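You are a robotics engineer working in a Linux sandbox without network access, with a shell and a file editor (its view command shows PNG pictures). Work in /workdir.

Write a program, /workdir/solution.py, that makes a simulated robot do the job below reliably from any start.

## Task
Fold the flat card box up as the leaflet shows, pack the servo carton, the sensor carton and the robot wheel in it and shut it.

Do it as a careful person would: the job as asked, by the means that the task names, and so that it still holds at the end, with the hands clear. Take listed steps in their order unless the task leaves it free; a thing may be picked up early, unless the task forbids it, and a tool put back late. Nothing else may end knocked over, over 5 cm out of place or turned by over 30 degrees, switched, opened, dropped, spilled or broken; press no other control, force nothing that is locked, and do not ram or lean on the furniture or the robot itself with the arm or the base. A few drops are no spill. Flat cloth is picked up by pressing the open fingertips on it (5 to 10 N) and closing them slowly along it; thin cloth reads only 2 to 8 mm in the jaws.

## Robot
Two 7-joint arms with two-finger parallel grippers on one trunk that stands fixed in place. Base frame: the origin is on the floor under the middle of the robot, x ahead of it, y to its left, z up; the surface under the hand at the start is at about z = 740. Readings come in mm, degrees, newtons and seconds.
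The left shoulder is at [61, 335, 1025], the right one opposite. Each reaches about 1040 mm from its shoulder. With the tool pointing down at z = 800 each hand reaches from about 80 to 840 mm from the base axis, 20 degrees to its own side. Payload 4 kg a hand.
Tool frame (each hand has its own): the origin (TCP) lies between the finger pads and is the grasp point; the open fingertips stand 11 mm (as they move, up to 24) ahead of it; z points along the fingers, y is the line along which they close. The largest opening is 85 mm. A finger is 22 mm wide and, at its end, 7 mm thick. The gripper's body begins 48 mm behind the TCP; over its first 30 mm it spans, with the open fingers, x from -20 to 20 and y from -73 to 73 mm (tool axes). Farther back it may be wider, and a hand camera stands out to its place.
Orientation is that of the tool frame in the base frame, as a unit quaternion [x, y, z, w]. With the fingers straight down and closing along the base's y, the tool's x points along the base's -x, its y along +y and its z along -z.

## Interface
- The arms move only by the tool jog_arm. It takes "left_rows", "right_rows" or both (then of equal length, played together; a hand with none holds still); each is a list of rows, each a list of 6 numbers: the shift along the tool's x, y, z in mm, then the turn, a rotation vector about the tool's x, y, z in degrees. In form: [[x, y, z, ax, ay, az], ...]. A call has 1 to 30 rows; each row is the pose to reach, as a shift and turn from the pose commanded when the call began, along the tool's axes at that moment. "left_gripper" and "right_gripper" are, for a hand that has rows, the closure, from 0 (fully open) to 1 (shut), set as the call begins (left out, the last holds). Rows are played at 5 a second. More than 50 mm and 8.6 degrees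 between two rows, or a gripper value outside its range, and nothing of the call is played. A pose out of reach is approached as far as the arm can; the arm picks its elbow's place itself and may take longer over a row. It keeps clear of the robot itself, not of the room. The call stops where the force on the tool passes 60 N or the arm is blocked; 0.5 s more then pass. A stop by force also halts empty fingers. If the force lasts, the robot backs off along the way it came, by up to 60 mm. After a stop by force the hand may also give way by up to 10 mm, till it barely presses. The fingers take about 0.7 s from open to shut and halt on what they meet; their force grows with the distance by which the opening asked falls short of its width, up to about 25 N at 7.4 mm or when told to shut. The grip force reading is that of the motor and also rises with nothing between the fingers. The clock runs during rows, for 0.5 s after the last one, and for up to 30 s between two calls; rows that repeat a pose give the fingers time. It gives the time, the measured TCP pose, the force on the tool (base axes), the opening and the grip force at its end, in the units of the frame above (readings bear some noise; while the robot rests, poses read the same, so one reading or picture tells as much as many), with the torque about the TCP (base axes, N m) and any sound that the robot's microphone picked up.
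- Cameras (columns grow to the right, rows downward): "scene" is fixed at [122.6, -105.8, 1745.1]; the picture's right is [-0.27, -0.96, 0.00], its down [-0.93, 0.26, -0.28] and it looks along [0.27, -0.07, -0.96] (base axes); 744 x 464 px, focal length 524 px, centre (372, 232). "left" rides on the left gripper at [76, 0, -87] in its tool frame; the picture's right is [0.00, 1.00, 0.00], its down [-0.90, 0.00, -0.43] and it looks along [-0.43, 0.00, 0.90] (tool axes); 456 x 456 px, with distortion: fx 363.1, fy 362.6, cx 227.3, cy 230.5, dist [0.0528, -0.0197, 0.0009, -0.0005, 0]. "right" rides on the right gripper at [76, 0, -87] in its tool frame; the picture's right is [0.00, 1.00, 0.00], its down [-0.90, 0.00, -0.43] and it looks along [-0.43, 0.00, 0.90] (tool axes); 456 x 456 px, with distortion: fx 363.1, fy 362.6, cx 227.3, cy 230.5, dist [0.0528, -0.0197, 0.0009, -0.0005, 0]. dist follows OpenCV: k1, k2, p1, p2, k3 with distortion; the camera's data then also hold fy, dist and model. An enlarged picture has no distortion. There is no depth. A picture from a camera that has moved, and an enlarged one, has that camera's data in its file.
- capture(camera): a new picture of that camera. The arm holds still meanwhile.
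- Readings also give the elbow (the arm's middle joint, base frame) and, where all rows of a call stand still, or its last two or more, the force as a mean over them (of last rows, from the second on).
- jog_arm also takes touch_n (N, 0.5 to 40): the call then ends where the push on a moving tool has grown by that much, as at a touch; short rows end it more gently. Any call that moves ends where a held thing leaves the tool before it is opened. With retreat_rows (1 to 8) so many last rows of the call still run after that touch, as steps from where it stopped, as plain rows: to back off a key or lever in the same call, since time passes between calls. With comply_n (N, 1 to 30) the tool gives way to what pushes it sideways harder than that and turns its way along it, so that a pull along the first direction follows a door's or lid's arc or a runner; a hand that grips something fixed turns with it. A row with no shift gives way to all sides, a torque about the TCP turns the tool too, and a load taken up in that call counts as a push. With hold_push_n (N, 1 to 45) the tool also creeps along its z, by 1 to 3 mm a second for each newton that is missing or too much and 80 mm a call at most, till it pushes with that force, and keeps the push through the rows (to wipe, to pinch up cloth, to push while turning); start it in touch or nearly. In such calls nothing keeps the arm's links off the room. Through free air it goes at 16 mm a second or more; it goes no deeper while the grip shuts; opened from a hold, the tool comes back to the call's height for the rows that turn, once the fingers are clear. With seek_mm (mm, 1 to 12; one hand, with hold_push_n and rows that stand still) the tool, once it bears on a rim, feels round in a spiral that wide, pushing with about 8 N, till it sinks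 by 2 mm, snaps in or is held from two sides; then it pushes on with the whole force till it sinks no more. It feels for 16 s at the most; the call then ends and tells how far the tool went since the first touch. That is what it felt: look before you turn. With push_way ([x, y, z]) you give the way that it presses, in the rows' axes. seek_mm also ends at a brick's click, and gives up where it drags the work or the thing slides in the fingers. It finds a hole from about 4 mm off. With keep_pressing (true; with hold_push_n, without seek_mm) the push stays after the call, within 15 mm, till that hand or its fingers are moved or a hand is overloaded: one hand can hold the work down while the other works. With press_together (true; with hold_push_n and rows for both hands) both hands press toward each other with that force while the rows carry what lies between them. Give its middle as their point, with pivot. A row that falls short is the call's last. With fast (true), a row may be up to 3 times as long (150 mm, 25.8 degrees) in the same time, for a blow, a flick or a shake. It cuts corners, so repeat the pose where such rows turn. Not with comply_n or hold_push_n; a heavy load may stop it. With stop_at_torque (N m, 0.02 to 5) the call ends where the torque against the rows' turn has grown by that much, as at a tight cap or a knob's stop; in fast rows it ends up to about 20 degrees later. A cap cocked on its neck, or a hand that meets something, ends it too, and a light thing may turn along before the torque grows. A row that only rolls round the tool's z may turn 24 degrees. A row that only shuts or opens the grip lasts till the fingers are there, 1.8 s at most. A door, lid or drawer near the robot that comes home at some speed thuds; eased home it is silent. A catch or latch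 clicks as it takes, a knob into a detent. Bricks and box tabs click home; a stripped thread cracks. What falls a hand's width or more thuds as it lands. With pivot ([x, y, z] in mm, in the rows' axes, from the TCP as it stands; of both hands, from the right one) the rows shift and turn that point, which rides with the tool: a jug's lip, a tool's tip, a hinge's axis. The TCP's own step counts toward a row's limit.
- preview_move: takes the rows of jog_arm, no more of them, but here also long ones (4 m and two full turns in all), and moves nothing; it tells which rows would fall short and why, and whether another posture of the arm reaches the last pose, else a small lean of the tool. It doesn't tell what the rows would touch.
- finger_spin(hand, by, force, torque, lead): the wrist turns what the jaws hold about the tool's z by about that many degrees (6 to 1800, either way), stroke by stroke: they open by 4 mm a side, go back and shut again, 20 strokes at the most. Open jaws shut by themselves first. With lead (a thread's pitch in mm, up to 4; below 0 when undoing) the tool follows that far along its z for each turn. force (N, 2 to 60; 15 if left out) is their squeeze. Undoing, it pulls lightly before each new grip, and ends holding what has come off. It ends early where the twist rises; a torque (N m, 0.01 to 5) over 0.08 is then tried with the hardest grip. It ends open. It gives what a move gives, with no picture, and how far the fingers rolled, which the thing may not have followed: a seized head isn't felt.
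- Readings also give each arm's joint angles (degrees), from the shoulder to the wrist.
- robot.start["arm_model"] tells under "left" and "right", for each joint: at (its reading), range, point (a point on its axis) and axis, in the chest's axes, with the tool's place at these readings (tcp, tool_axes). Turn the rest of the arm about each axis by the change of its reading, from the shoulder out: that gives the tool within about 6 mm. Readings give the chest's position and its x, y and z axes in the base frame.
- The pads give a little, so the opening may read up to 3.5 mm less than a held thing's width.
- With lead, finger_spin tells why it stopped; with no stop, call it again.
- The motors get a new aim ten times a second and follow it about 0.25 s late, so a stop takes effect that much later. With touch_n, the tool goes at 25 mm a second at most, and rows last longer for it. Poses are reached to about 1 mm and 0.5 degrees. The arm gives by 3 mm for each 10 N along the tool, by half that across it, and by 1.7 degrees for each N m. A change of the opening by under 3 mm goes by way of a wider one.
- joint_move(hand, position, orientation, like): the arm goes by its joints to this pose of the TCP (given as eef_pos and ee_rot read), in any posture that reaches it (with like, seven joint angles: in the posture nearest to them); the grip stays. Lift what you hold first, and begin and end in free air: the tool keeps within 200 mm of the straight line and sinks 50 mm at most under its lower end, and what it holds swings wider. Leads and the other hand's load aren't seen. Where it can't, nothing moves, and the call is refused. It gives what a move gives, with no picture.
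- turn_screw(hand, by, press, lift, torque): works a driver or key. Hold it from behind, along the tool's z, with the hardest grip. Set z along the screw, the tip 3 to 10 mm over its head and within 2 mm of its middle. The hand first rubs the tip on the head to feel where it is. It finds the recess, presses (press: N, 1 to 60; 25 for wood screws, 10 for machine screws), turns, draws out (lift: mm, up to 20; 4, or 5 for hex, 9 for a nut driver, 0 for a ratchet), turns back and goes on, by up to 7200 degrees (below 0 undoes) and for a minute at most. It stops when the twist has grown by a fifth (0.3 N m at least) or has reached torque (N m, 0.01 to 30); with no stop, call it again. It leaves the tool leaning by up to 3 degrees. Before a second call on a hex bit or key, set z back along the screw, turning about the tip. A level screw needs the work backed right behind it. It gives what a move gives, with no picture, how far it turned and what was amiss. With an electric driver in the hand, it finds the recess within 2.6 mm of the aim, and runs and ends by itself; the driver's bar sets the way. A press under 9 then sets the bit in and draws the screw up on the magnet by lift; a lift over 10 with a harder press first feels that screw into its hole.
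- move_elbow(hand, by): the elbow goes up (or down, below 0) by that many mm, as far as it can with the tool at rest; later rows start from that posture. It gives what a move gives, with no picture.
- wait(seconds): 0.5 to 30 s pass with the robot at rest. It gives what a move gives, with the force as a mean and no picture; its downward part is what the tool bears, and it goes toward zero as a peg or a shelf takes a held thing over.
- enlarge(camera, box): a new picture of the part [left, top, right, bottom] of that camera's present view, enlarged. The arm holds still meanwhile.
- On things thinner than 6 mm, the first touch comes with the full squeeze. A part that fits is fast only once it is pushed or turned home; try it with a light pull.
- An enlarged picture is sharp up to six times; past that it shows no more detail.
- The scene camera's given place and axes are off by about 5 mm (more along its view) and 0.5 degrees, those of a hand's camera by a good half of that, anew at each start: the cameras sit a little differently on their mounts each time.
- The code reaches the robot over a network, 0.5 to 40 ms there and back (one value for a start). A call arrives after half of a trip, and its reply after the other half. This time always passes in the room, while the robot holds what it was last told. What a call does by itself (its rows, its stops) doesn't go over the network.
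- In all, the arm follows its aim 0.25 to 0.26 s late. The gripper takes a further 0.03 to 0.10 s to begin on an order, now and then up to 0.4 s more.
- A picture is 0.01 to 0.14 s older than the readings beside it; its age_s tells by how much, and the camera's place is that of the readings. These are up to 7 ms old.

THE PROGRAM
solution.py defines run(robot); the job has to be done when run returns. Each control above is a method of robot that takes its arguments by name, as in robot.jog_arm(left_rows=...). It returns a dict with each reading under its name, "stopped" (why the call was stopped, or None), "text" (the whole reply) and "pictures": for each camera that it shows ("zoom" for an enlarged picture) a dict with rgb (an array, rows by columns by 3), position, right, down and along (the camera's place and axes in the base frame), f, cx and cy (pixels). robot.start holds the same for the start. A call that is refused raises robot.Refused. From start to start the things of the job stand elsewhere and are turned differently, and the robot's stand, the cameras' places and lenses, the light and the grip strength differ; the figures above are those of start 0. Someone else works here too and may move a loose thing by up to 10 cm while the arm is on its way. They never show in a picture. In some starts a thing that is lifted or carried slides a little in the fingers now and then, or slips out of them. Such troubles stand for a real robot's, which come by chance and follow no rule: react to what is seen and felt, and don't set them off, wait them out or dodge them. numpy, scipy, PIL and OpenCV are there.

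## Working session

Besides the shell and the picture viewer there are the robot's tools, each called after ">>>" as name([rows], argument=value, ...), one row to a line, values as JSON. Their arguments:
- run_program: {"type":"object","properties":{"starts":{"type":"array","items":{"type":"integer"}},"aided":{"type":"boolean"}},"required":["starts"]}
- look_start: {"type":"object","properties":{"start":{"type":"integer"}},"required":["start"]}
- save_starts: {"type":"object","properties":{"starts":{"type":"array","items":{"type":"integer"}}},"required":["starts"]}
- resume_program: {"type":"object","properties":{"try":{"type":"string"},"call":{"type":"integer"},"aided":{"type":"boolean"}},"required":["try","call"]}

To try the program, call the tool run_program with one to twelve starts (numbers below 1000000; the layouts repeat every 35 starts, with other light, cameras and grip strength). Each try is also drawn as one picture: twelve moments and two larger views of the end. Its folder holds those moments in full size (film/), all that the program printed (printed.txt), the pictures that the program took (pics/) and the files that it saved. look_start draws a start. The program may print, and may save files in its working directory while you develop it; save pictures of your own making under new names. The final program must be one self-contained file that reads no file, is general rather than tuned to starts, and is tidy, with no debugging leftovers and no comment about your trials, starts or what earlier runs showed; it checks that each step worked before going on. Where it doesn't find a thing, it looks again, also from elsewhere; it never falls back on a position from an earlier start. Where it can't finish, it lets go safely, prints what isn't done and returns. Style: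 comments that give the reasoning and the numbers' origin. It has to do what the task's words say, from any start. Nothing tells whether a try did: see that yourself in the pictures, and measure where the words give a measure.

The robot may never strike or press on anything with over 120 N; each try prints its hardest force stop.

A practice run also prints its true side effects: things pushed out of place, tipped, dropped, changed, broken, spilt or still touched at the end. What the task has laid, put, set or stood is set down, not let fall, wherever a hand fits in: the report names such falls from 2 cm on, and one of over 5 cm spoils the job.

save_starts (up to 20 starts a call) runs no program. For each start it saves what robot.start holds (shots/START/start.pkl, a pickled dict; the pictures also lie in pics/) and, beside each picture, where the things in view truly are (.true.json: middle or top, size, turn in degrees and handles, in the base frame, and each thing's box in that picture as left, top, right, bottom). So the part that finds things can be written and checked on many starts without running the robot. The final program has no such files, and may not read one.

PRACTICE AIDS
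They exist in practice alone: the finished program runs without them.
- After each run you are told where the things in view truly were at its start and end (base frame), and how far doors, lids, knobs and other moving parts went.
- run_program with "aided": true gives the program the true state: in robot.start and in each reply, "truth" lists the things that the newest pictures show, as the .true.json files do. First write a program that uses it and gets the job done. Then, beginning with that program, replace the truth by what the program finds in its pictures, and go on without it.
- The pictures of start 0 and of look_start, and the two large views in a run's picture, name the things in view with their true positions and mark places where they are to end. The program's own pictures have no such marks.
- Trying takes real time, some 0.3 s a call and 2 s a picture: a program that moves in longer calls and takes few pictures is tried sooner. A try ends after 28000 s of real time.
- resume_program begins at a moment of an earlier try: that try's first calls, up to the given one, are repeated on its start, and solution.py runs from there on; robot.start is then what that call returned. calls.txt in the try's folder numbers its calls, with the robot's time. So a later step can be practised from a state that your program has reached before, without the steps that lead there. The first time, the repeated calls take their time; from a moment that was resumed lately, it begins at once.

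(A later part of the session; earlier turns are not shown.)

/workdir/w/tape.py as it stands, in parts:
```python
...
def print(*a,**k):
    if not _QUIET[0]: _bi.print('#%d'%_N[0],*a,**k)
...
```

```bash
cd /workdir && cat w/lib.py w/ex.py w/e5.py
```

```text
import numpy as np, cv2, pickle, time
from scipy.spatial.transform import Rotation as Rot
np.set_printoptions(precision=1,suppress=True,linewidth=200)
V=lambda *a: np.array(a,float)
def unit(v): v=np.asarray(v,float); return v/np.linalg.norm(v)
def rot(axis,deg): return Rot.from_rotvec(unit(axis)*np.radians(deg)).as_matrix()
def frame(z,x):
    z=unit(z); x=unit(np.asarray(x,float)-z*np.dot(x,z)); return np.c_[x,np.cross(z,x),z]
def down(az): return frame([0,0,-1],[np.cos(np.radians(az)),np.sin(np.radians(az)),0])
class Bot:
    def __init__(s,robot):
        s.r=robot; s.last=robot.start; s.cmd={h:s.pose(h) for h in ('left','right')}; s.n=0
    def pose(s,h): return V(*s.last[h+'_eef_pos']),Rot.from_quat(s.last[h+'_ee_rot']).as_matrix()
    def force(s,h): return V(*s.last[h+'_ft_force'])
    def call(s,name,**k):
        r=getattr(s.r,name)(**k); s.n+=1
        if 'left_eef_pos' in r: s.last=r
        return r
    def play(s,paths,grip={},**kw):
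        n=max(len(p) for p in paths.values())
        paths={h:p+[p[-1]]*(n-len(p)) for h,p in paths.items()}
        for i in range(0,n,30):
            a=dict(kw)
            for h,p in paths.items():
                p0,R0=s.cmd[h]
                a[h+'_rows']=[[float(v) for v in np.r_[R0.T@(q-p0),np.degrees(Rot.from_matrix(R0.T@R).as_rotvec())]] for q,R in p[i:i+30]]
                if h in grip: a[h+'_gripper']=grip[h]
            r=s.call('jog_arm',**a)
            for h,p in paths.items(): s.cmd[h]=p[i:i+30][-1]
            if extra(r): print('   >>',[e[:170] for e in extra(r)])
            if 'out of reach' in r['text'] or 'blocked' in r['text']: raise Exception(str((r['left_joint angles'],r['right_joint angles'])))
            if r['stopped']:
                for h in paths: s.cmd[h]=s.pose(h)
                break
        return r
    def line(s,a,b,step=45,turn=8,n=1):
        (p,R),(q,Q)=a,b; w=Rot.from_matrix(R.T@Q).as_rotvec()
        n=max(n,int(np.ceil(max(np.linalg.norm(q-p)/step,np.degrees(np.linalg.norm(w))/turn))))
        return [(p+(q-p)*k/n,R@Rot.from_rotvec(w*k/n).as_matrix()) for k in range(1,n+1)]
    def route(s,h,way,step=45,turn=8):
        out=[];a=s.cmd[h]
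        for b in way: out+=s.line(a,b,step,turn); a=b
        return out
    def go(s,h,p=None,R=None,step=45,grip=None,hold=0,**kw):
        p=s.cmd[h][0] if p is None else V(*p); R=s.cmd[h][1] if R is None else R
        return s.play({h:s.route(h,[(p,R)],step)+[(p,R)]*hold},{} if grip is None else {h:grip},**kw)
    def show(s,h,tag=''):
        p,R=s.pose(h); q,Q=s.cmd[h]
        print(tag,h,'t',s.last['time'],'p',p,'err',p-q,np.degrees(Rot.from_matrix(R@Q.T).as_rotvec()),'F',s.force(h),'w',s.last[h+'_gripper_width'])
    def truth(s,cams=('scene',)):
        d={}
        for c in cams:
            r=s.r.capture(camera=c); s.n+=1
            for t in r.get('truth',[]): d[t['name'].replace('flat card box ','')]=t
        return d
    def angles(s,tag='',cams=('scene',)):
        d=s.truth(cams); b=d.get('flat card box')
        print(tag,'n',s.n,{k:t['now'] for k,t in d.items() if 'now' in t}, b and (b['centre'],b['yaw'],b['tilt']))
        return d
class Arm:
    def __init__(s,start,h):
        m=start['arm_model'][h]; s.h=h
        s.at=V(*m['at']); s.lim=np.array(m['range']); s.pt=np.array(m['point'])+start['chest position']
        s.ax=np.array([unit(a) for a in m['axis']]); s.tcp=V(*m['tcp'])+start['chest position']
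        s.R=Rot.from_matrix(np.array(m['tool_axes']).T).as_matrix()
        s.K=[np.array([[0,-a[2],a[1]],[a[2],0,-a[0]],[-a[1],a[0],0]]) for a in s.ax]
    def fk(s,q):
        R=np.eye(3); t=np.zeros(3); P=np.zeros((7,3)); A=np.zeros((7,3))
        for i,d in enumerate(np.radians(q-s.at)):
            P[i]=R@s.pt[i]+t; A[i]=R@s.ax[i]
            Ri=np.eye(3)+np.sin(d)*s.K[i]+(1-np.cos(d))*s.K[i]@s.K[i]
            R=R@Ri; t=P[i]-R@s.pt[i]
        return R@s.tcp+t,R@s.R,P,A
    def best(s,p,R):
        sg=1 if s.h=='left' else -1
        w=p-R[:,2]*310-s.pt[1]; j1=np.degrees(np.arctan2(-sg*w[1],w[0])); az=np.degrees(np.arctan2(sg*R[1,0],R[0,0]))
        out=[]
        for j3 in (-20,-35,-5,-50,10):
            q=V(j1+j3*0.6,40,j3,85,-j3*0.6,55,(-az-j1+180)%360-180)
            for k in range(40):
                t,Q,P,A=s.fk(q)
                e=np.r_[p-t,300*Rot.from_matrix(R@Q.T).as_rotvec()]
                if np.linalg.norm(e)<0.3: break
                J=np.r_[np.cross(A,t-P).T,300*A.T]; J[:,2]=0
                d=np.degrees(J.T@np.linalg.solve(J@J.T+100*np.eye(6),e)); q+=d*min(1,15/abs(d).max())
            else: continue
            q[6]=(q[6]+180)%360-180
            m=np.minimum(q-s.lim[:,0],s.lim[:,1]-q).min()
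            if m>15: return q
            out.append((m,q))
        return max(out,key=lambda o:o[0])[1]
def jmove(b,h,p,R,like=None):
    if like is None: like=Arm(b.r.start,h).best(p,R)
    r=b.call('joint_move',hand=h,position=[float(v) for v in p],orientation=[float(v) for v in Rot.from_matrix(R).as_quat()],like=[float(v) for v in like])
    b.cmd[h]=(p,R)
    if extra(r): print('jm',extra(r))
    return r
def extra(r):
    return [l for l in r['text'].split('\n') if not l.startswith(('time','chest','left_eef','right_eef','left_ee','right_ee','left_ft','right_ft','left_grip','right_grip','left_joint','right_joint','left_elbow','right_elbow','left joints','right joints','left_mean','right_mean','truth','left_still','right_still','stops so far'))]
DN=V(0,0,-1)
def ahead(w): return 24+57.15*(np.sqrt(1-(w/114.3-0.103)**2)-0.9947)
def tool(cam,lean=(0,0)):
    """camera toward cam (x,y), top of the tool leaning toward lean (degrees along x,y)"""
    R=frame(DN,[*cam,0]); a=np.hypot(*lean)
    return rot([-lean[1],lean[0],0],a)@R if a else R
class X:
    """experiment helper working in the box frame; pt = point of the tool that is steered"""
    def __init__(s,robot):
        s.b=Bot(robot); T={t['name']:t for t in robot.start['truth']}; s.T=T
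        s.set(T['flat card box']); s.pt={h:V(0,0,24) for h in('left','right')}
    def set(s,bx): s.B=rot([0,0,1],bx['yaw']); s.O=V(*bx['centre'][:2],740)
    def P(s,h,p,R): R=s.B@R; return s.O+s.B@V(*p)-R@s.pt[h],R
    def tip(s,h): p,R=s.b.pose(h); return s.B.T@(p+R@s.pt[h]-s.O)
    def F(s,h): return s.B.T@V(*s.b.last.get(h+'_mean force',s.b.force(h)))
    def sh(s,tag='',hs=('left','right')): print(tag,'t%.0f'%s.b.last['time'],*['%s %s F%s'%(h[0],s.tip(h),s.F(h)) for h in hs])
    def jm(s,h,p,R): return jmove(s.b,h,*s.P(h,p,R))
    def mv(s,step=45,hold=0,grip={},turn=8,**w):
        kw={k:w.pop(k) for k in list(w) if k not in('left','right')}
        legs=max(len(v) for v in w.values()); paths={h:[] for h in w}; at={h:s.b.cmd[h] for h in w}
        for i in range(legs):
            to={h:s.P(h,*w[h][min(i,len(w[h])-1)]) for h in w}
            n=max(len(s.b.line(at[h],to[h],step,turn)) for h in w)
            for h in w: paths[h]+=s.b.line(at[h],to[h],step,turn,n)
            at=to
        for h in w: paths[h]+=[paths[h][-1]]*hold
        return s.b.play(paths,grip,**kw)
    def ang(s,tag='',cams=('scene',),upd=False,only=None):
        d=s.b.truth(cams); bx=d.get('flat card box')
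        short=lambda k:''.join(w[0] for w in k.split())+('' if ' ' in k else k[1:3])
        print(tag,' '.join('%s %.0f'%(short(k),d[k]['now']) for k in sorted(d) if abs(d[k].get('now',0))>0.9 and (only is None or short(k) in only.split())), bx and ('%s %.0f %.0f'%(s.B.T@(V(*bx['centre'])-s.O),bx['yaw'],bx['tilt'])))
        if upd and bx: s.set(bx)
        return d
cs=lambda a:(np.cos(np.radians(a)),np.sin(np.radians(a)))
def N(l=0): return tool((-1,0),(l,0))
def Fa(l=0): return tool((-1,0),(-l,0))
def carry(x,name,to,az=None):
    b=x.b; t=x.T[name]; a=(t['yaw']+90)%180-90 if 'wheel' not in name else 0
    p=V(*t['centre'][:2],740+27); U=V(0,0,70)
    jmove(b,'left',p+U,down(a)); b.go('left',p,grip=0,step=20,hold=1); b.go('left',grip=1,hold=2); print(name,b.last['left_gripper_width'])
    q=V(*to,740+27); R=down(90 if az is None else az)
    b.play({'left':b.route('left',[(p+U,down(a)),(q+U,R),(q+U/5,R)])}); b.go('left',q,step=5,hold=1)
    b.go('left',grip=0.1,hold=2); b.play({'left':b.route('left',[(q+U,R),(V(450,q[1],860),R)])})
NEAR=tool((1,0)); FAR=tool((-1,0))
def slide(x,to,yaw):
    b=x.b
    x.jm('right',(0,215,60),FAR); x.jm('left',(0,-110,60),NEAR)
    x.mv(left=[((0,-110,12),NEAR)],right=[((0,215,12),FAR)],grip={'left':1,'right':1},hold=1)
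    x.mv(left=[((0,-110,-5),NEAR)],right=[((0,215,-5),FAR)],step=6,hold=1)
    x.set({'centre':to,'yaw':yaw})
    x.mv(left=[((0,-110,-5),NEAR)],right=[((0,215,-5),FAR)],step=6,hold=2); x.sh('slid')
    x.mv(left=[((0,-110,75),NEAR)],right=[((0,215,75),FAR)]); x.ang('slid',upd=True)
def press(x,h,xy,R,F=35):
    x.pt[h]=V(0,0,24); z=-12
    x.mv(**{h:[((*xy,14),R)]})
    for i in range(3):
        x.mv(**{h:[((*xy,z),R)]},step=7,hold=2); f=x.F(h)[2]
        if abs(f-F)<5: break
        z-=np.clip((F-f)*0.5,-8,8)
    x.sh('press %.0f'%z,[h])
def fold(x,h,hinge,u,L,over,zo=24,H=14,dwell=20):
    u=V(*u); hinge=V(*hinge); x.pt[h]=V(-11,0,24); U=V(*u,0)
    def at(e,z,l=0): return ((*(hinge+u*e),z),tool(u,u*l))
    def mv(pts,**k): return x.mv(**{h:[at(*p) for p in pts]},**k)
    mv([(L+6,75),(L+6,8)],hold=1); pre=12
    mv([(L+6,-2),(L-pre,-2)],step=5,hold=2)
    for i in range(3):
        f=x.F(h)@U; x.sh('sq %.1f'%pre)
        if f>H-2: break
        pre+=np.clip((H-f)*0.9,0,6); mv([(L-pre,-2)],hold=2)
    shift=(x.tip(h)[:2]-hinge)@u-L
    mv([(L*cs(a)[0]-pre,L*cs(a)[1]) for a in (4,10,20,30)]+[(L*cs(40)[0]-pre+2,L*cs(40)[1])],step=3,hold=2); x.sh('up'); x.ang()
    hinge=hinge+u*shift
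    mv([(L*cs(25)[0],L*cs(25)[1]),(L+6,12),(L+6,3),(L-6,3)],step=7)
    mv([(L*cs(a)[0]-6,L*cs(a)[1]-10,l) for a,l in((25,2),(35,5),(45,10))]+[(0,zo,10)],step=5,hold=1); x.sh('90'); x.ang()
    c,s=cs(over); r=L-8
    mv([(r*cs(a)[0]+1.5*cs(a)[1]-2,min(1.5+r*cs(a)[1]-1.5*cs(a)[0],zo+(a-90)/3),10) for a in np.linspace(100,over,6)],step=6,hold=dwell); x.sh('over'); x.ang()
    mv([(0,zo+8,10),(25,zo+8,10),(25,75,0)],step=15); x.ang('rel',upd=True)
def sides(x):
    x.mv(left=[((160,0,75),NEAR)],right=[((-60,0,75),FAR)]); press(x,'right',(-60,0),FAR)
    fold(x,'left',(91.5,0),(1,0),53.2,OVER)
    x.pt['left']=V(0,0,24); x.mv(left=[((60,0,75),NEAR)],right=[((-60,0,75),FAR)]); press(x,'left',(60,0),NEAR)
    fold(x,'right',(-91.5,0),(-1,0),53.2,OVER)
    x.mv(left=[((60,0,75),NEAR)])
    x.pt={h:V(0,0,24) for h in x.pt}
def ears(x,h,sy,R):
    for sx in (1,-1):
        def at(a,z=22,r=38):
            c,s=cs(a); d=V(-sx*s,sy*c); n=V(sx*c,sy*s)
            return ((*(V(sx*93,sy*78.2)+r*d+n*(1.5+13*abs(c)+11*abs(s))),z),R)
        x.mv(**{h:[at(-70,80),at(-70)]},step=25)
        x.mv(**{h:[at(a) for a in range(-55,171,15)]},step=12,hold=10); x.sh('ear',[h]); x.ang()
        x.mv(**{h:[at(a) for a in range(140,59,-20)]+[at(60,80)]},step=25)
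RF=tool((0,-1)); RB=tool((0,1)); RH=tool((0,1),(0,25))
def allears(x):
    R=tool((0,-1),(0,-15))
    x.jm('right',(0,150,100),RB); x.jm('left',(0,-110,90),R)
    press(x,'left',(0,-110),R,25)
    ears(x,'right',1,RB)
    x.mv(left=[((0,-130,80),RF)],right=[((0,60,80),RH)])
    press(x,'right',(0,50),RH)
    ears(x,'left',-1,RF)
    x.ang('ears',('scene','left','right'),upd=True)
def prefix(robot):
    x=X(robot); b=x.b
    jmove(b,'right',V(450,-450,1000),down(0))
    carry(x,'servo carton',(645,125)); carry(x,'sensor carton',(725,115))
    slide(x,(370,40),180); sides(x); allears(x)
    return x
def run(robot): prefix(robot)
```

```bash
cd /workdir && cat w/e7.py w/e8.py w/e9.py; cat w/mk.sh w/tape.py w/ortho.py w/mont.py
```

```text
def now(x,tag='',only=None,hs=('left',)):
    d={t['name'][14:]:t for t in x.b.last['truth'] if t['name'].startswith('flat')}
    short=lambda k:''.join(w[0] for w in k.split())+('' if ' ' in k else k[1:3])
    x.sh(tag+' '+' '.join('%s %.0f'%(short(k),d[k]['now']) for k in sorted(d) if 'now' in d[k] and (only is None or short(k) in only.split()))+' w%.0f'%x.b.last[hs[0]+'_gripper_width'],hs)
def front(x):
    b=x.b; h='left'; u=V(0,-1); hinge=V(0,-81.5); L=110.5; x.pt[h]=V(-11,0,24); on='fw wt iw ls rs lfe rfe'
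    def at(e,z,l=0): return ((*(hinge+u*e),z),tool(u,u*l))
    def mv(pts,**k): return x.mv(**{h:[at(*p) for p in pts]},**k)
    b.truth(('scene',)); pre=9
    mv([(L+6,80),(L+6,8)],hold=1)
    mv([(L+6,-1),(L-pre,-1)],step=5,hold=2); now(x,'sq',on)
    mv([(L*cs(a)[0]-pre,L*cs(a)[1]) for a in (4,10,20,30)]+[(L*cs(40)[0]-pre+2,L*cs(40)[1])],step=5,hold=2); now(x,'up',on)
    mv([(L*cs(25)[0],L*cs(25)[1]),(L+6,20),(L+6,5)],step=10); now(x,'off',on)
    mv([(L-6,5)]+[(L*cs(a)[0]-5,L*cs(a)[1]-15,l) for a,l in((20,2),(30,5),(45,10),(60,10),(75,10))]+[(0,93,5)],step=8,hold=1); now(x,'90',on)
    for pts in ([(-15,91,0),(-32,86,0)],[(-42,76,0)],[(-48,66,0)],[(-52,56,0)],[(-56,46,0)],[(-56,34,0)]):
        mv(pts,step=5,hold=1); now(x,'roll',on)
    mv([(-56,34,0)],hold=10)
    mv([(-52,58,0),(-35,85,0),(5,100,0),(50,90,0)],step=12); now(x,'rel',on)
    def D(y,z,l,w):
        x.pt[h]=V(0,-w/2,ahead(max(w,10))); return ((0,y,z),tool((-1,0),(0,-l)))
    x.mv(left=[D(-160,80,20,45),D(-140,38,45,45)],grip={h:1-45/85}); b.truth(('scene',))
    for y,z,l,w in ((-100,38,45,45),(-83,40,45,45),(-82,40,30,45),(-82,40,15,45),(-82,38,0,45),(-82,28,0,45),(-82,20,0,33),(-82,18,0,21),(-77,18,0,0)):
        x.mv(left=[D(y,z,l,w)],grip={h:1-w/85},step=6,turn=5,hold=1); now(x,'l%d w%d'%(l,w),on)
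    x.mv(left=[D(-77,18,0,0)],hold=4); now(x,'held',on)
    x.mv(left=[D(-78,18,0,0)],grip={h:0.6},hold=3); now(x,'open',on)
    x.mv(left=[D(-78,100,0,0)]); x.ang('end',('scene','left','right'),upd=True)
def run(robot):
    x=prefix(robot); front(x)
OVER=165
def front(x):
    b=x.b; h='left'; u=V(0,-1); hinge=V(0,-81.5); L=110.5; x.pt[h]=V(-11,0,24); on='fw wt iw ls rs lfe rfe'
    def at(e,z,l=0): return ((*(hinge+u*e),z),tool(u,u*l))
    def mv(pts,**k): return x.mv(**{h:[at(*p) for p in pts]},**k)
    b.truth(('scene',)); pre=9
    mv([(L+6,80),(L+6,8)],hold=1)
    mv([(L+6,-1),(L-pre,-1)],step=5,hold=2); now(x,'sq',on)
    mv([(L*cs(a)[0]-pre,L*cs(a)[1]) for a in (4,10,20,30)]+[(L*cs(40)[0]-pre+2,L*cs(40)[1])],step=5,hold=2); now(x,'up',on)
    mv([(L*cs(25)[0],L*cs(25)[1]),(L+6,20),(L+6,5)],step=10); now(x,'off',on)
    mv([(L-6,5)]+[(L*cs(a)[0]-5,L*cs(a)[1]-15,l) for a,l in((20,2),(30,5),(45,10),(60,10),(75,10))]+[(0,93,5)],step=8,hold=1); now(x,'90',on)
    for pts in ([(-15,91,0),(-32,86,0)],[(-42,76,0)],[(-48,66,0)],[(-52,56,0)],[(-54,46,0)],[(-54,36,0)],[(-50,26,0)]):
        mv(pts,step=5,hold=1); now(x,'roll',on)
        if x.F(h)[2]>20: break
    x.ang('end',('scene','left','right'))
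def run(robot):
    x=prefix(robot); front(x)
def repush(x):
    x.pt['left']=V(0,0,24)
    for sx in (1,-1):
        P=lambda e,z:((sx*(106+e),-45,z),RF)
        x.mv(left=[P(20,80),P(20,32)],step=25); x.mv(left=[P(-6,32)],step=6,hold=3); now(x,'push','ls rs lfe rfe')
        x.mv(left=[P(20,32),P(20,80)],step=15); now(x,'off','ls rs lfe rfe')
def run(robot):
    x=prefix(robot); x.b.truth(); repush(x); front(x)
def lock(x):
    h='left'; u=V(0,-1); hinge=V(0,-81.5); on='fw wt iw ls rs lfe rfe'
    def at(e,z,l=0): return ((*(hinge+u*e),z),tool(u,u*l))
    def mv(pts,**k): return x.mv(**{h:[at(*p) for p in pts]},**k)
    for p in ((-51,16),(-47,6),(-38,6),(-32,9),(-27,13),(-23,18),(-19,23),(-16,28)):
        r=mv([p],step=4,hold=1); now(x,'lock',on)
        if x.F(h)[1]>27: break
    mv([(-42,20),(-42,90)],step=10); x.ang('end',('scene','left','right'))
def run(robot):
    x=prefix(robot); x.b.truth(); repush(x); front(x); lock(x)
def pinch(x):
    h='left'; on='fw wt iw ls rs lfe rfe'; x.ang('pre',upd=True)
    def D(y,z,l,w):
        x.pt[h]=V(0,-w/2,ahead(max(w,10))); return ((0,y,z),tool((-1,0),(0,-l)))
    x.mv(left=[D(-70,120,0,58)],grip={h:1-58/85})
    x.mv(left=[D(-160,90,30,58),D(-150,50,52,58),D(-122,36,52,58)]); x.b.truth(('scene','left')); now(x,'in',on)
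    for pts,w in (([(-100,40,50),(-79,42,50)],52),([(-79,45,45)],36),([(-79,43,20)],36),([(-79,30,17)],36),([(-79,20,10)],33),([(-80,10,4)],34),([(-81,4,0)],34),([(-81,4,0)],34)):
        x.mv(left=[D(*p,w) for p in pts],grip={h:1-w/85},step=6,turn=5,hold=1); now(x,'w%d'%w,on)
    for y,z in ((-72,6),(-78,9),(-82,12),(-85,14),(-85,14),(-85,8),(-80,4)): x.mv(left=[D(y,z,0,0)],grip={h:1},step=3,hold=4); now(x,'shut',on)
    x.mv(left=[D(-78,7,0,0)],grip={h:1-(x.b.last['left_gripper_width']+20)/85},hold=3); now(x,'open',on)
    x.mv(left=[D(-78,100,0,0)]); x.ang('end',('scene','left','right'),upd=True)
def run(robot):
    x=prefix(robot); x.b.truth(); repush(x); front(x); lock(x); pinch(x)
def seat(x):
    h='left'; on='fw wt iw ls rs'; x.pt[h]=V(0,0,24); R=tool((-1,0))
    x.mv(left=[((0,-75,75),R)],grip={h:1},hold=2)
    for z in (56,50,44,38,32): x.mv(left=[((0,-75,z),R)],step=4,hold=3); now(x,'seat',on)
    x.mv(left=[((0,-75,90),R)],step=10,hold=3); x.ang('end',('scene','left','right'),upd=True)
def run(robot):
    x=prefix(robot); x.b.truth(); repush(x); front(x); lock(x); pinch(x); seat(x)
def fold2(x,h,hinge,u,L,over,on,zo=24,H=14,dwell=15):
    u=V(*u); hinge=V(*hinge); x.pt[h]=V(-11,0,24); U=V(*u,0)
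    def at(e,z,l=0): return ((*(hinge+u*e),z),tool(u,u*l))
    def mv(pts,**k): return x.mv(**{h:[at(*p) for p in pts]},**k)
    mv([(L+6,75),(L+6,8)],hold=1); pre=13; x.b.truth(('scene',h))
    mv([(L+6,-1),(L-pre,-1)],step=5,hold=2); now(x,'sq',on,(h,))
    mv([(L*cs(a)[0]-pre,L*cs(a)[1]) for a in (4,10,20,30)]+[(L*cs(40)[0]-pre+2,L*cs(40)[1])],step=3,hold=2); now(x,'up',on,(h,))
    mv([(L*cs(25)[0],L*cs(25)[1]),(L+6,12),(L+6,3),(L-6,3)],step=7); now(x,'off',on,(h,))
    mv([(L*cs(a)[0]-6,L*cs(a)[1]-10,l) for a,l in((25,2),(35,5),(45,10))]+[(0,zo,10)],step=5,hold=1); now(x,'90',on,(h,))
    r=L-8
    mv([(r*cs(a)[0]+1.5*cs(a)[1]-2,min(1.5+r*cs(a)[1]-1.5*cs(a)[0],zo+(a-90)/3),min(10,(180-a)/3)) for a in np.linspace(100,over,7)],step=6,hold=dwell); now(x,'over',on,(h,))
    mv([(-15,zo+8,10),(10,zo+8,10),(30,zo+8,10),(30,75,0)],step=15); now(x,'rel',on,(h,)); x.pt[h]=V(0,0,24)

def tray(t,y,z):
    c,s=cs(t); y-=81.5; z-=1.5
    return 81.5+y*c+z*s,1.5-y*s+z*c
def back(x):
    x.pt={h:V(0,0,24) for h in x.pt}; on='bw lid lbe rbe'; R=tool((0,1),(0,35))
    x.mv(right=[((0,55,75),RH),((0,110,75),R)]); press(x,'right',(0,103),R)
    h='left'; x.pt[h]=V(-11,0,24); P=lambda t,e:((0,*tray(t,-83-e,22)),RF)
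    x.jm(h,(0,-100,90),RF); x.mv(left=[P(0,8)]); x.b.truth()
    x.mv(left=[P(0,-6)],step=5,hold=1); now(x,'sq',on)
    for tt in ((3,8,15,22,30),(40,50,60),(70,80,88,92)):
        x.mv(left=[P(t,-6) for t in tt],step=12,hold=2); now(x,'arc',on)
    x.mv(left=[P(t,-6) for t in (92,92,92,92,85,75,65,55,47)]+[P(47,25)],step=15); x.ang('rel',('scene','left'))
    x.pt[h]=V(0,0,24)
    x.mv(right=[((0,130,40),R),((0,200,75),RB),((-55,215,75),FAR)]); press(x,'right',(-55,215),FAR); x.ang('lid',('scene','right'))
def wings(x):
    x.jm('left',(140,150,190),NEAR); x.mv(left=[((140,215,75),NEAR)])
    fold2(x,'left',(87.3,215),(1,0),44.4,180,'rlw lid bw')
    x.mv(right=[((-55,215,75),FAR),((-140,215,75),FAR)]); x.mv(left=[((55,205,75),NEAR)]); press(x,'left',(55,205),NEAR)
    fold2(x,'right',(-87.3,215),(-1,0),44.4,180,'llw lid bw')
    x.mv(right=[((-140,300,110),FAR)]); x.jm('right',(20,350,110),RB)
    fold2(x,'right',(20,287.7),(0,1),44.8,120,'lf lid bw')
    x.mv(left=[((55,205,75),NEAR),((55,150,200),NEAR)]); x.jm('left',(0,-10,200),RF); x.ang('end',('scene','left','right'))
def lower(x):
    h='left'; on='bw lid'
    x.mv(right=[((0,200,90),RB)]); press(x,'right',(0,200),RB,15); x.b.truth(('scene','left'))
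    x.mv(left=[((0,*tray(t,-79,57)),RF) for t in (45,35,28,20,10,0)]+[((0,-79,48),RF)],step=15,hold=1); now(x,'down',on)
    x.mv(right=[((0,200,130),RB)],step=12,hold=1); now(x,'lid',on)
    x.mv(left=[((0,-79,130),RF)],step=12,hold=2); x.ang('end',('scene','left','right'),upd=True)
def run(robot):
    x=prefix(robot); x.b.truth(); repush(x); front(x); lock(x); pinch(x); seat(x); back(x); wings(x); lower(x)
def lower(x):
    on='bw lid'; x.pt['right']=V(11,0,24); x.pt['left']=V(0,0,24)
    Rp=lambda a,e=0:((0,81.5+115*cs(a)[0],3+e+115*cs(a)[1]),RB)
    Lp=lambda t,e=0:((0,tray(t,-80,57)[0],tray(t,-80,57)[1]+e),RF)
    x.mv(right=[Rp(0,80),Rp(0,1)],left=[Lp(31,30),Lp(31,8)],step=20); x.b.truth(('scene','left'))
    x.mv(right=[Rp(a) for a in (0,7,14,21,27)],left=[Lp(27-a) for a in (0,7,14,21,27)],step=10,hold=1); now(x,'down',on,('left','right'))
    x.mv(right=[Rp(27,20),Rp(27,120)],left=[Lp(0),Lp(0,70)],step=15); x.ang('end',('scene','left','right'),upd=True)
def lidpt(lam,r,e=0):
    c,s=cs(lam); return 81.5-r*c+(1.5+e)*s,54.7+r*s+(1.5+e)*c
def close(x):
    on='bw lid lf llw rlw ls rs'; hs=('left','right'); RL=tool((0,-1),(0,-40)); RR=tool((0,1),(0,25)); RT=tool((0,-1),(0,-15))
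    x.pt={'left':V(11,0,24),'right':V(-11,0,24)}
    def C(b,e=0):
        c,s=cs(b); return ((0,81.5+207*c-15*cs(25)[1]+e,1.5+207*s-15*cs(25)[0]),RR)
    x.mv(left=[((0,-78,80),RL),((0,-78,62),RL)],right=[((0,290,220),RR),C(24,20)])
    x.mv(left=[((0,-78,45),RL)],step=6,hold=1); x.b.truth(('scene','right')); now(x,'hold',on,hs)
    x.mv(right=[C(b,-3) for b in (26,35,45,55,65)],step=15,hold=1); now(x,'65',on,hs)
    x.mv(right=[((0,81.5+r*cs(b)[0]+1.5,1.5+r*cs(b)[1]),RR) for b,r in ((72,175),(80,155),(90,135))],step=12,hold=1); now(x,'90',on,hs)
    for pts in (((75,75),(60,65)),((48,55),(35,48))):
        x.mv(right=[((0,*lidpt(*p)),RR) for p in pts],step=8,hold=1); now(x,'lid',on,hs)
    x.mv(left=[((0,-82,66),RL),((0,-135,100),RL)],step=12); x.pt['left']=V(-11,0,24); now(x,'free',on,hs)
    x.mv(left=[((0,-110,105),RT)],right=[((0,*lidpt(20,45)),RR)],step=8,hold=1); now(x,'20',on,hs)
    for p in ((-80,97),(-70,88),(-61,84)):
        x.mv(left=[((0,*p),RT)],step=6,hold=1); now(x,'tuck',on,hs)
    x.mv(left=[((0,-65,64),RT)],right=[((0,*lidpt(7,45)),RR)],step=4,hold=1); now(x,'in',on,hs)
    x.mv(left=[((0,-85,70),RT),((0,-85,120),RT),((0,-50,110),RT)],step=12); now(x,'off',on,hs)
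    x.mv(left=[((0,-50,52),RT)],right=[((0,*lidpt(-4,45)),RR)],step=8,hold=8); now(x,'shut',on,hs)
    x.mv(left=[((0,-50,70),RT),((0,-80,140),RT)],right=[((0,45,70),RR),((0,80,140),RR)],step=15,hold=5); x.ang('end',('scene','left','right'),upd=True)
def run(robot):
    x=prefix(robot); x.b.truth(); repush(x); front(x); lock(x); pinch(x); seat(x); back(x); wings(x); lower(x); close(x)
#!/bin/bash
# mk.sh "files" [try call]
cd /workdir
if [ -n "$2" ]; then R="_RESUME=('$2',$3)"; else R="_RESUME=None"; fi
(cat $1; echo; echo $R; cat w/tape.py) > solution.py
python3 -c "import ast;ast.parse(open('solution.py').read())"

import pickle as _pk, traceback as _tb
class _Tape:
    def __init__(s,robot):
        s.r=robot; s.Refused=robot.Refused; s.log=[]; s.old=[]
        s.start=robot.start
        if _RESUME:
            st,old=_pk.load(open('/workdir/runs/%s/tape.pkl'%_RESUME[0],'rb')); s.start=st; s.old=old[:_RESUME[1]]
    def __getattr__(s,name):
        def f(**k):
            i=len(s.log)
            if i<len(s.old):
                if s.old[i][0]!=name: print('TAPE MISMATCH',i+1,s.old[i][0],name)
                r=s.old[i][2]
                if i==len(s.old)-1: _QUIET[0]=False
            else: r=getattr(s.r,name)(**k)
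            s.log.append((name,k,r)); _N[0]=len(s.log); return r
        return f
_N=[0]
_QUIET=[bool(_RESUME)]
import builtins as _bi
def print(*a,**k):
    if not _QUIET[0]: _bi.print('#%d'%_N[0],*a,**k)
_run=run
def run(robot):
    t=_Tape(robot)
    try: _run(t)
    except Exception: _bi.print(_tb.format_exc()[-1200:])
    finally: _pk.dump((t.start,t.log),open('tape.pkl','wb'))
import cv2,numpy as np,pickle
pics,truth=pickle.load(open('runs/006_start10/z.pkl','rb'))
a=np.radians(178.7); c=np.array([328,-124,743.])
ex=np.array([np.cos(a),np.sin(a),0]); ey=np.array([-np.sin(a),np.cos(a),0])
s=3.2
Y,X=np.meshgrid(np.arange(-220,350,1/s),np.arange(-165,165,1/s))
P=c+X[...,None]*ex+Y[...,None]*ey
W=np.zeros(X.shape+(3,),np.uint8)
for p in pics:
    d=P-p['position']; z=d@p['along']; u=(d@p['right'])/z*p['f']+p['cx']; v=(d@p['down'])/z*p['f']+p['cy']
    m=(u>3)&(u<740)&(v>3)&(v<460)
    w=cv2.remap(p['rgb'],u.astype(np.float32),v.astype(np.float32),cv2.INTER_LINEAR); W[m]=w[m]
W=cv2.cvtColor(W,cv2.COLOR_RGB2BGR)
cv2.imwrite('w/ortho_raw.png',W)
for y in range(-220,350,20):
    cv2.line(W,(int((y+220)*s),0),(int((y+220)*s),12),(255,255,255),1); cv2.putText(W,str(y),(int((y+220)*s)-12,26),0,0.4,(255,255,255))
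for x in range(-160,165,20):
    cv2.line(W,(0,int((x+165)*s)),(12,int((x+165)*s)),(255,255,255),1); cv2.putText(W,str(x),(14,int((x+165)*s)+4),0,0.4,(255,255,255))
cv2.imwrite('w/ortho.png',W)
import sys,cv2,numpy as np,glob
# mont.py out cols scale files...
out,cols,sc=sys.argv[1],int(sys.argv[2]),float(sys.argv[3])
ims=[]
for f in sys.argv[4:]:
    m=cv2.imread(f); m=cv2.resize(m,None,fx=sc,fy=sc,interpolation=cv2.INTER_AREA if sc<1 else cv2.INTER_CUBIC)
    cv2.putText(m,f.split('/')[-1][:-4],(4,14),0,0.5,(0,255,255),1); ims.append(m)
h=max(m.shape[0] for m in ims); w=max(m.shape[1] for m in ims)
W=np.zeros((h*((len(ims)+cols-1)//cols),w*cols,3),np.uint8)
for i,m in enumerate(ims): W[i//cols*h:i//cols*h+m.shape[0],i%cols*w:i%cols*w+m.shape[1]]=m
cv2.imwrite(out,W)
```

```bash
cd /workdir && ls shots/2 shots/2/pics runs | head -80; python3 -c "
import pickle,json
s=pickle.load(open('shots/2/start.pkl','rb'))
print(s.keys())
for k,v in s['pictures'].items(): print(k,{a:(b if a!='rgb' else b.shape) for a,b in v.items()})
import glob
for f in glob.glob('shots/2/pics/*scene*.true.json'):
    for t in json.load(open(f)): print(t)
print(s['text'])
"; ls runs/042_start2 runs/042_start2/pics; tail -5 runs/042_start2/calls.txt
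```

```text
runs:
003_start0
004_start3
005_start3
006_start10
007_start2
008_start2
009_start2
010_start2
011_start2
012_start2
013_start2
014_start2
015_start2
016_start2
017_start2
018_start2
019_start2
020_start2
021_start2
022_start2
023_start2
024_start2
025_start2
026_start2
027_start2
028_start2
029_start2
030_start2
031_start2
032_start2
033_start2
034_start2
035_start2
036_start2
037_start2
038_start2
039_start2
040_start2
041_start2
042_start2

shots/2:
pics
start.pkl

shots/2/pics:
000_left.json
000_left.png
000_left.true.json
000_right.json
000_right.png
000_right.true.json
000_scene.json
000_scene.png
000_scene.true.json
dict_keys(['stopped', 'text', 'time', 'left_eef_pos', 'left_ee_rot', 'left_ft_force', 'left_ft_torque', 'left_gripper_width', 'left_gripper_force', 'left_joint angles', 'left_elbow', 'right_eef_pos', 'right_ee_rot', 'right_ft_force', 'right_ft_torque', 'right_gripper_width', 'right_gripper_force', 'right_joint angles', 'right_elbow', 'chest position', 'chest axes', 'pictures', 'arm_model'])
scene {'position': array([  59. , -231.5, 1788.3]), 'right': array([ 0.1849, -0.9828,  0.    ]), 'down': array([-0.9436, -0.1775, -0.2794]), 'along': array([ 0.2746,  0.0517, -0.9602]), 'f': 556.7, 'cx': 372.0, 'cy': 232.0, 'age_s': 0.113, 'rgb': (464, 744, 3)}
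right {'position': array([ 409.4, -244.5, 1122.2]), 'right': array([ 9.e-04,  1.e+00, -7.e-04]), 'down': array([ 9.019e-01, -4.000e-04,  4.320e-01]), 'along': array([ 0.432 , -0.001 , -0.9019]), 'f': 363.1, 'cx': 227.3, 'cy': 230.5, 'fy': 362.6, 'dist': array([ 0.0528, -0.0197,  0.0009, -0.0005,  0.    ]), 'model': 'radial', 'age_s': 0.116, 'rgb': (456, 456, 3)}
left {'position': array([ 451.3,  130.5, 1115. ]), 'right': array([ 3.e-04,  1.e+00, -1.e-03]), 'down': array([9.023e-01, 3.000e-04, 4.312e-01]), 'along': array([ 0.4312, -0.001 , -0.9023]), 'f': 363.1, 'cx': 227.3, 'cy': 230.5, 'fy': 362.6, 'dist': array([ 0.0528, -0.0197,  0.0009, -0.0005,  0.    ]), 'model': 'radial', 'age_s': 0.106, 'rgb': (456, 456, 3)}
time_s
things
time: 0.0
left_eef_pos: [527.6, 130.7, 1027.6]
left_ee_rot: [0.0, 1.0, 0.0, 0.0]
left_ft_force: [0.6, 0.4, -0.2]
left_ft_torque: [0.03, 0.01, -0.04]
left_gripper_width: 85.0
left_gripper_force: 0.0
left_joint angles: [7.0, 31.1, -28.2, 71.6, 14.3, 80.7, 145.9]
left_elbow: [271.3, 308.9, 1386.1]
right_eef_pos: [485.5, -244.4, 1035.8]
right_ee_rot: [0.0, 1.0, 0.0, 0.001]
right_ft_force: [-0.6, 0.3, -0.2]
right_ft_torque: [-0.05, -0.02, 0.01]
right_gripper_width: 85.1
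right_gripper_force: 0.2
right_joint angles: [-31.4, 36.1, -75.0, 85.2, 34.9, 85.1, 136.3]
right_elbow: [261.9, -463.0, 1368.9]
chest position: [0.2, 0.1, 1024.9]
chest axes: [[1.0, 0.0004, 0.0], [-0.0004, 1.0, 0.0], [0.0, 0.0, 1.0]]
runs/042_start2:
calls.txt
film
film.png
pics
printed.txt
solution.py
tape.pkl

runs/042_start2/pics:
268_right.json
268_right.png
270_scene.json
270_scene.png
271_left.json
271_left.png
274_scene.json
274_scene.png
275_left.json
275_left.png
276_right.json
276_right.png
279_scene.json
279_scene.png
280_right.json
280_right.png
295_scene.json
295_scene.png
296_left.json
296_left.png
297_right.json
297_right.png
238 491.4 s jog_arm
239 494.5 s jog_arm
240 494.6 s capture
241 494.6 s capture
242 494.6 s capture
```

View /workdir/w/sheet1.png

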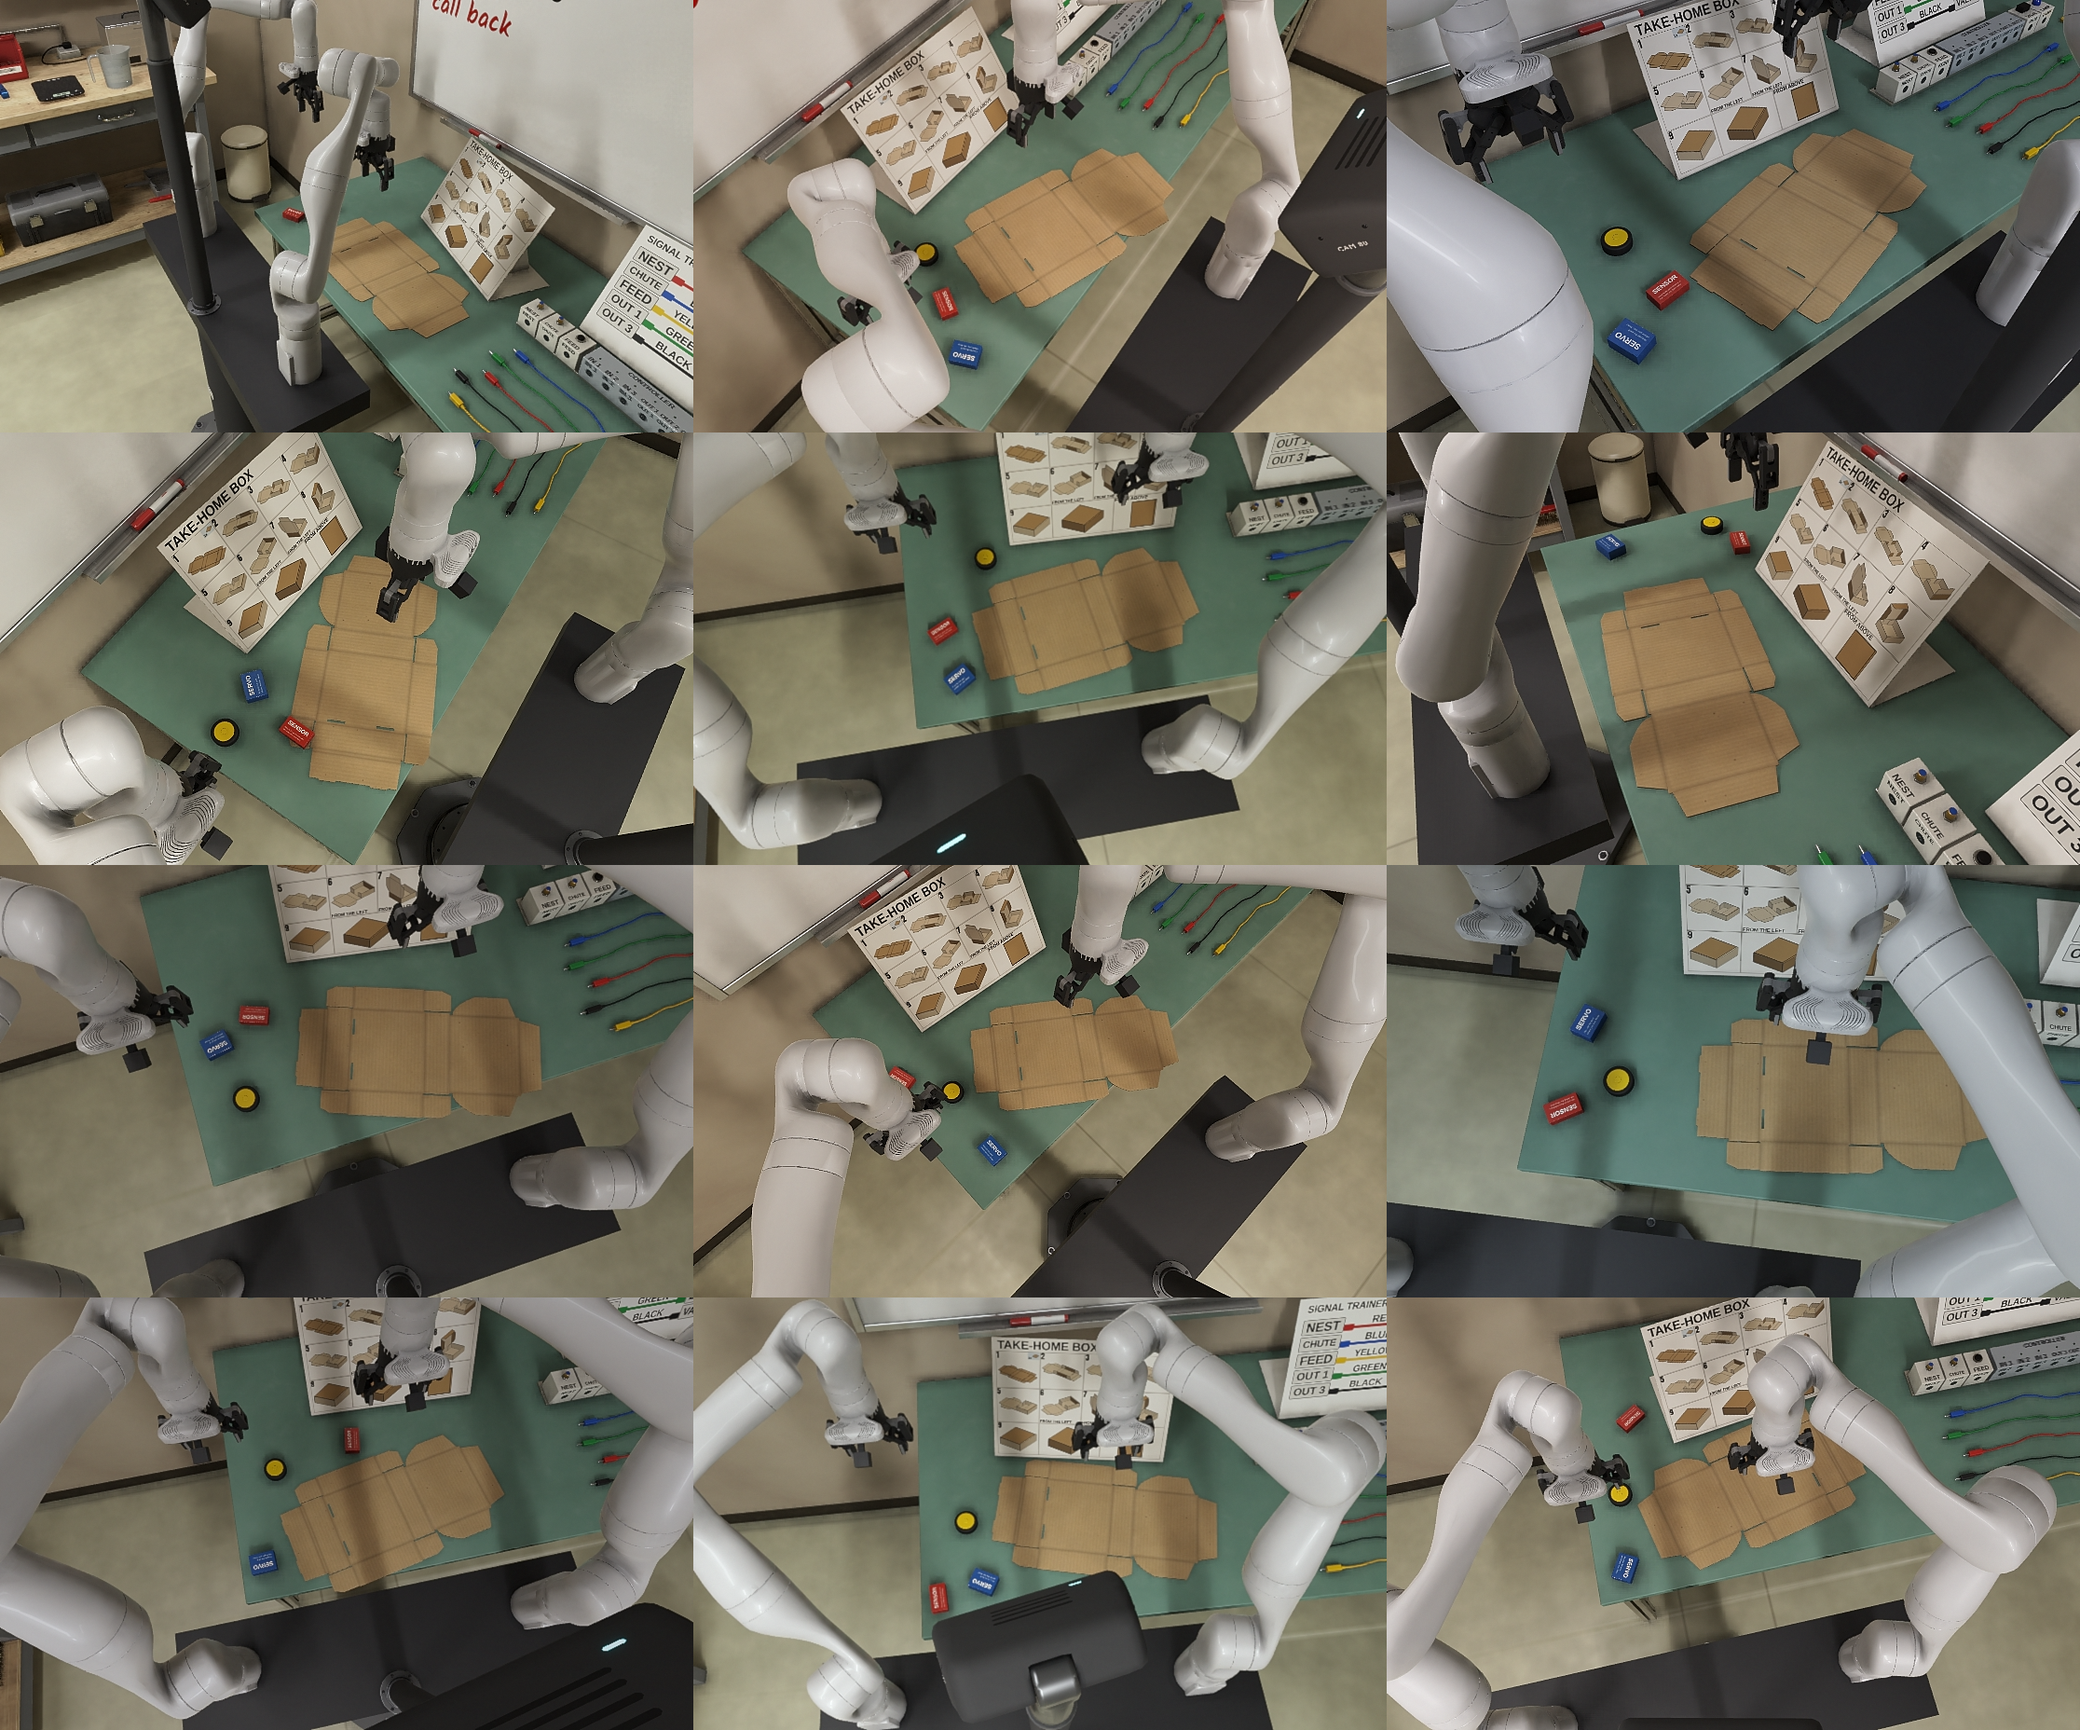

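```bash
cd /workdir && python3 w/mont.py w/m.png 6 0.75 $(for i in 0 1 2 3 4 5 12 13 14 15 20 33; do cp shots/$i/pics/000_left.png /tmp/L$i.png; cp shots/$i/pics/000_right.png /tmp/R$i.png; echo /tmp/L$i.png /tmp/R$i.png; done); cat shots/2/pics/000_scene.true.json | head -c 5000; ls runs/*/pics | grep -c png
```

```text
{"time_s": 0.0, "things": [{"name": "flat card box", "centre": [425.0, -216.0, 741.0], "size": [183.0, 163.0, 3.0], "yaw": -177.0, "tilt": 0, "foot_top_z": [740.0, 743.0], "box": [356, 158, 450, 257]}, {"name": "servo carton", "centre": [411.0, 88.0, 752.0], "size": [58.0, 44.0, 24.0], "yaw": 141.0, "tilt": 0, "foot_top_z": [740.0, 764.0], "box": [233, 165, 272, 202]}, {"name": "flat card box inside", "top": [425.0, -217.0, 743.0], "size": [156.0, 126.0], "yaw": -177.0}, {"name": "sensor carton", "centre": [248.0, -61.0, 750.0], "size": [62.0, 36.0, 20.0], "yaw": -115.0, "tilt": 0, "foot_top_z": [740.0, 760.0], "box": [288, 259, 326, 294]}, {"name": "robot wheel", "centre": [561.0, 141.0, 750.0], "size": [55.0, 55.0, 20.0], "yaw": 131.0, "tilt": 0, "foot_top_z": [740.0, 760.0], "box": [233, 99, 261, 127]}, {"name": "flat card box left side", "centre": [543.0, -210.0, 741.0], "moves": "turns", "axis": [0.05, -1.0, 0.0], "pivot": [517.0, -211.0, 741.0], "now": 0.0, "shut_open": [90.0, 0.0], "box": [372, 135, 452, 169]}, {"name": "box leaflet", "centre": [697.0, -174.0, 873.0], "size": [420.0, 193.0, 265.0], "yaw": -86.0, "tilt": 0, "foot_top_z": [740.0, 1005.0], "box": [298, 0, 523, 134]}, {"name": "flat card box left back ear", "centre": [548.0, -317.0, 741.0], "handles": [[539.0, -341.0, 741.0]], "moves": "turns", "axis": [-1.0, -0.05, 0.0], "pivot": [548.0, -288.0, 741.0], "now": 0.0, "shut_open": [90.0, 0.0], "box": [449, 146, 480, 172]}, {"name": "flat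 card box back wall", "centre": [430.0, -324.0, 741.0], "moves": "turns", "axis": [-1.0, -0.05, 0.0], "pivot": [429.0, -297.0, 741.0], "now": -0.0, "shut_open": [90.0, 0.0], "box": [440, 169, 477, 261]}, {"name": "flat card box left front ear", "centre": [538.0, -103.0, 741.0], "handles": [[526.0, -80.0, 741.0]], "moves": "turns", "axis": [1.0, 0.05, 0.0], "pivot": [540.0, -132.0, 741.0], "now": -0.0, "shut_open": [90.0, 0.0], "box": [343, 133, 375, 158]}, {"name": "flat card box front wall", "centre": [420.0, -107.0, 741.0], "moves": "turns", "axis": [1.0, 0.05, 0.0], "pivot": [421.0, -134.0, 741.0], "now": -0.0, "shut_open": [90.0, 0.0], "box": [329, 154, 370, 245]}, {"name": "flat card box wall top", "centre": [419.0, -78.0, 741.0], "moves": "turns", "axis": [1.0, 0.05, 0.0], "pivot": [419.0, -81.0, 741.0], "now": -0.0, "shut_open": [90.0, 0.0], "box": [326, 156, 344, 239]}, {"name": "flat card box right side", "centre": [307.0, -221.0, 741.0], "moves": "turns", "axis": [-0.05, 1.0, 0.0], "pivot": [334.0, -220.0, 741.0], "now": 0.0, "shut_open": [90.0, 0.0], "box": [353, 245, 439, 283]}, {"name": "flat card box lid", "centre": [435.0, -427.0, 741.0], "moves": "turns", "axis": [-1.0, -0.05, 0.0], "pivot": [432.0, -350.0, 741.0], "now": 0.0, "shut_open": [90.0, 0.0], "box": [468, 175, 553, 270]}, {"name": "flat card box left lid wing", "centre": [543.0, -425.0, 741.0], "handles": [[560.0, -437.0, 741.0]], "moves": "turns", "axis": [0.05, -1.0, 0.0], "pivot": [522.0, -423.0, 741.0], "now": 0.0, "shut_open": [90.0, 0.0], "box": [480, 158, 549, 184]}, {"name": "flat card box right back ear", "centre": [312.0, -329.0, 741.0], "handles": [[318.0, -351.0, 741.0]], "moves": "turns", "axis": [-1.0, -0.05, 0.0], "pivot": [310.0, -299.0, 741.0], "now": 0.0, "shut_open": [90.0, 0.0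], "box": [435, 258, 469, 285]}]}374
```

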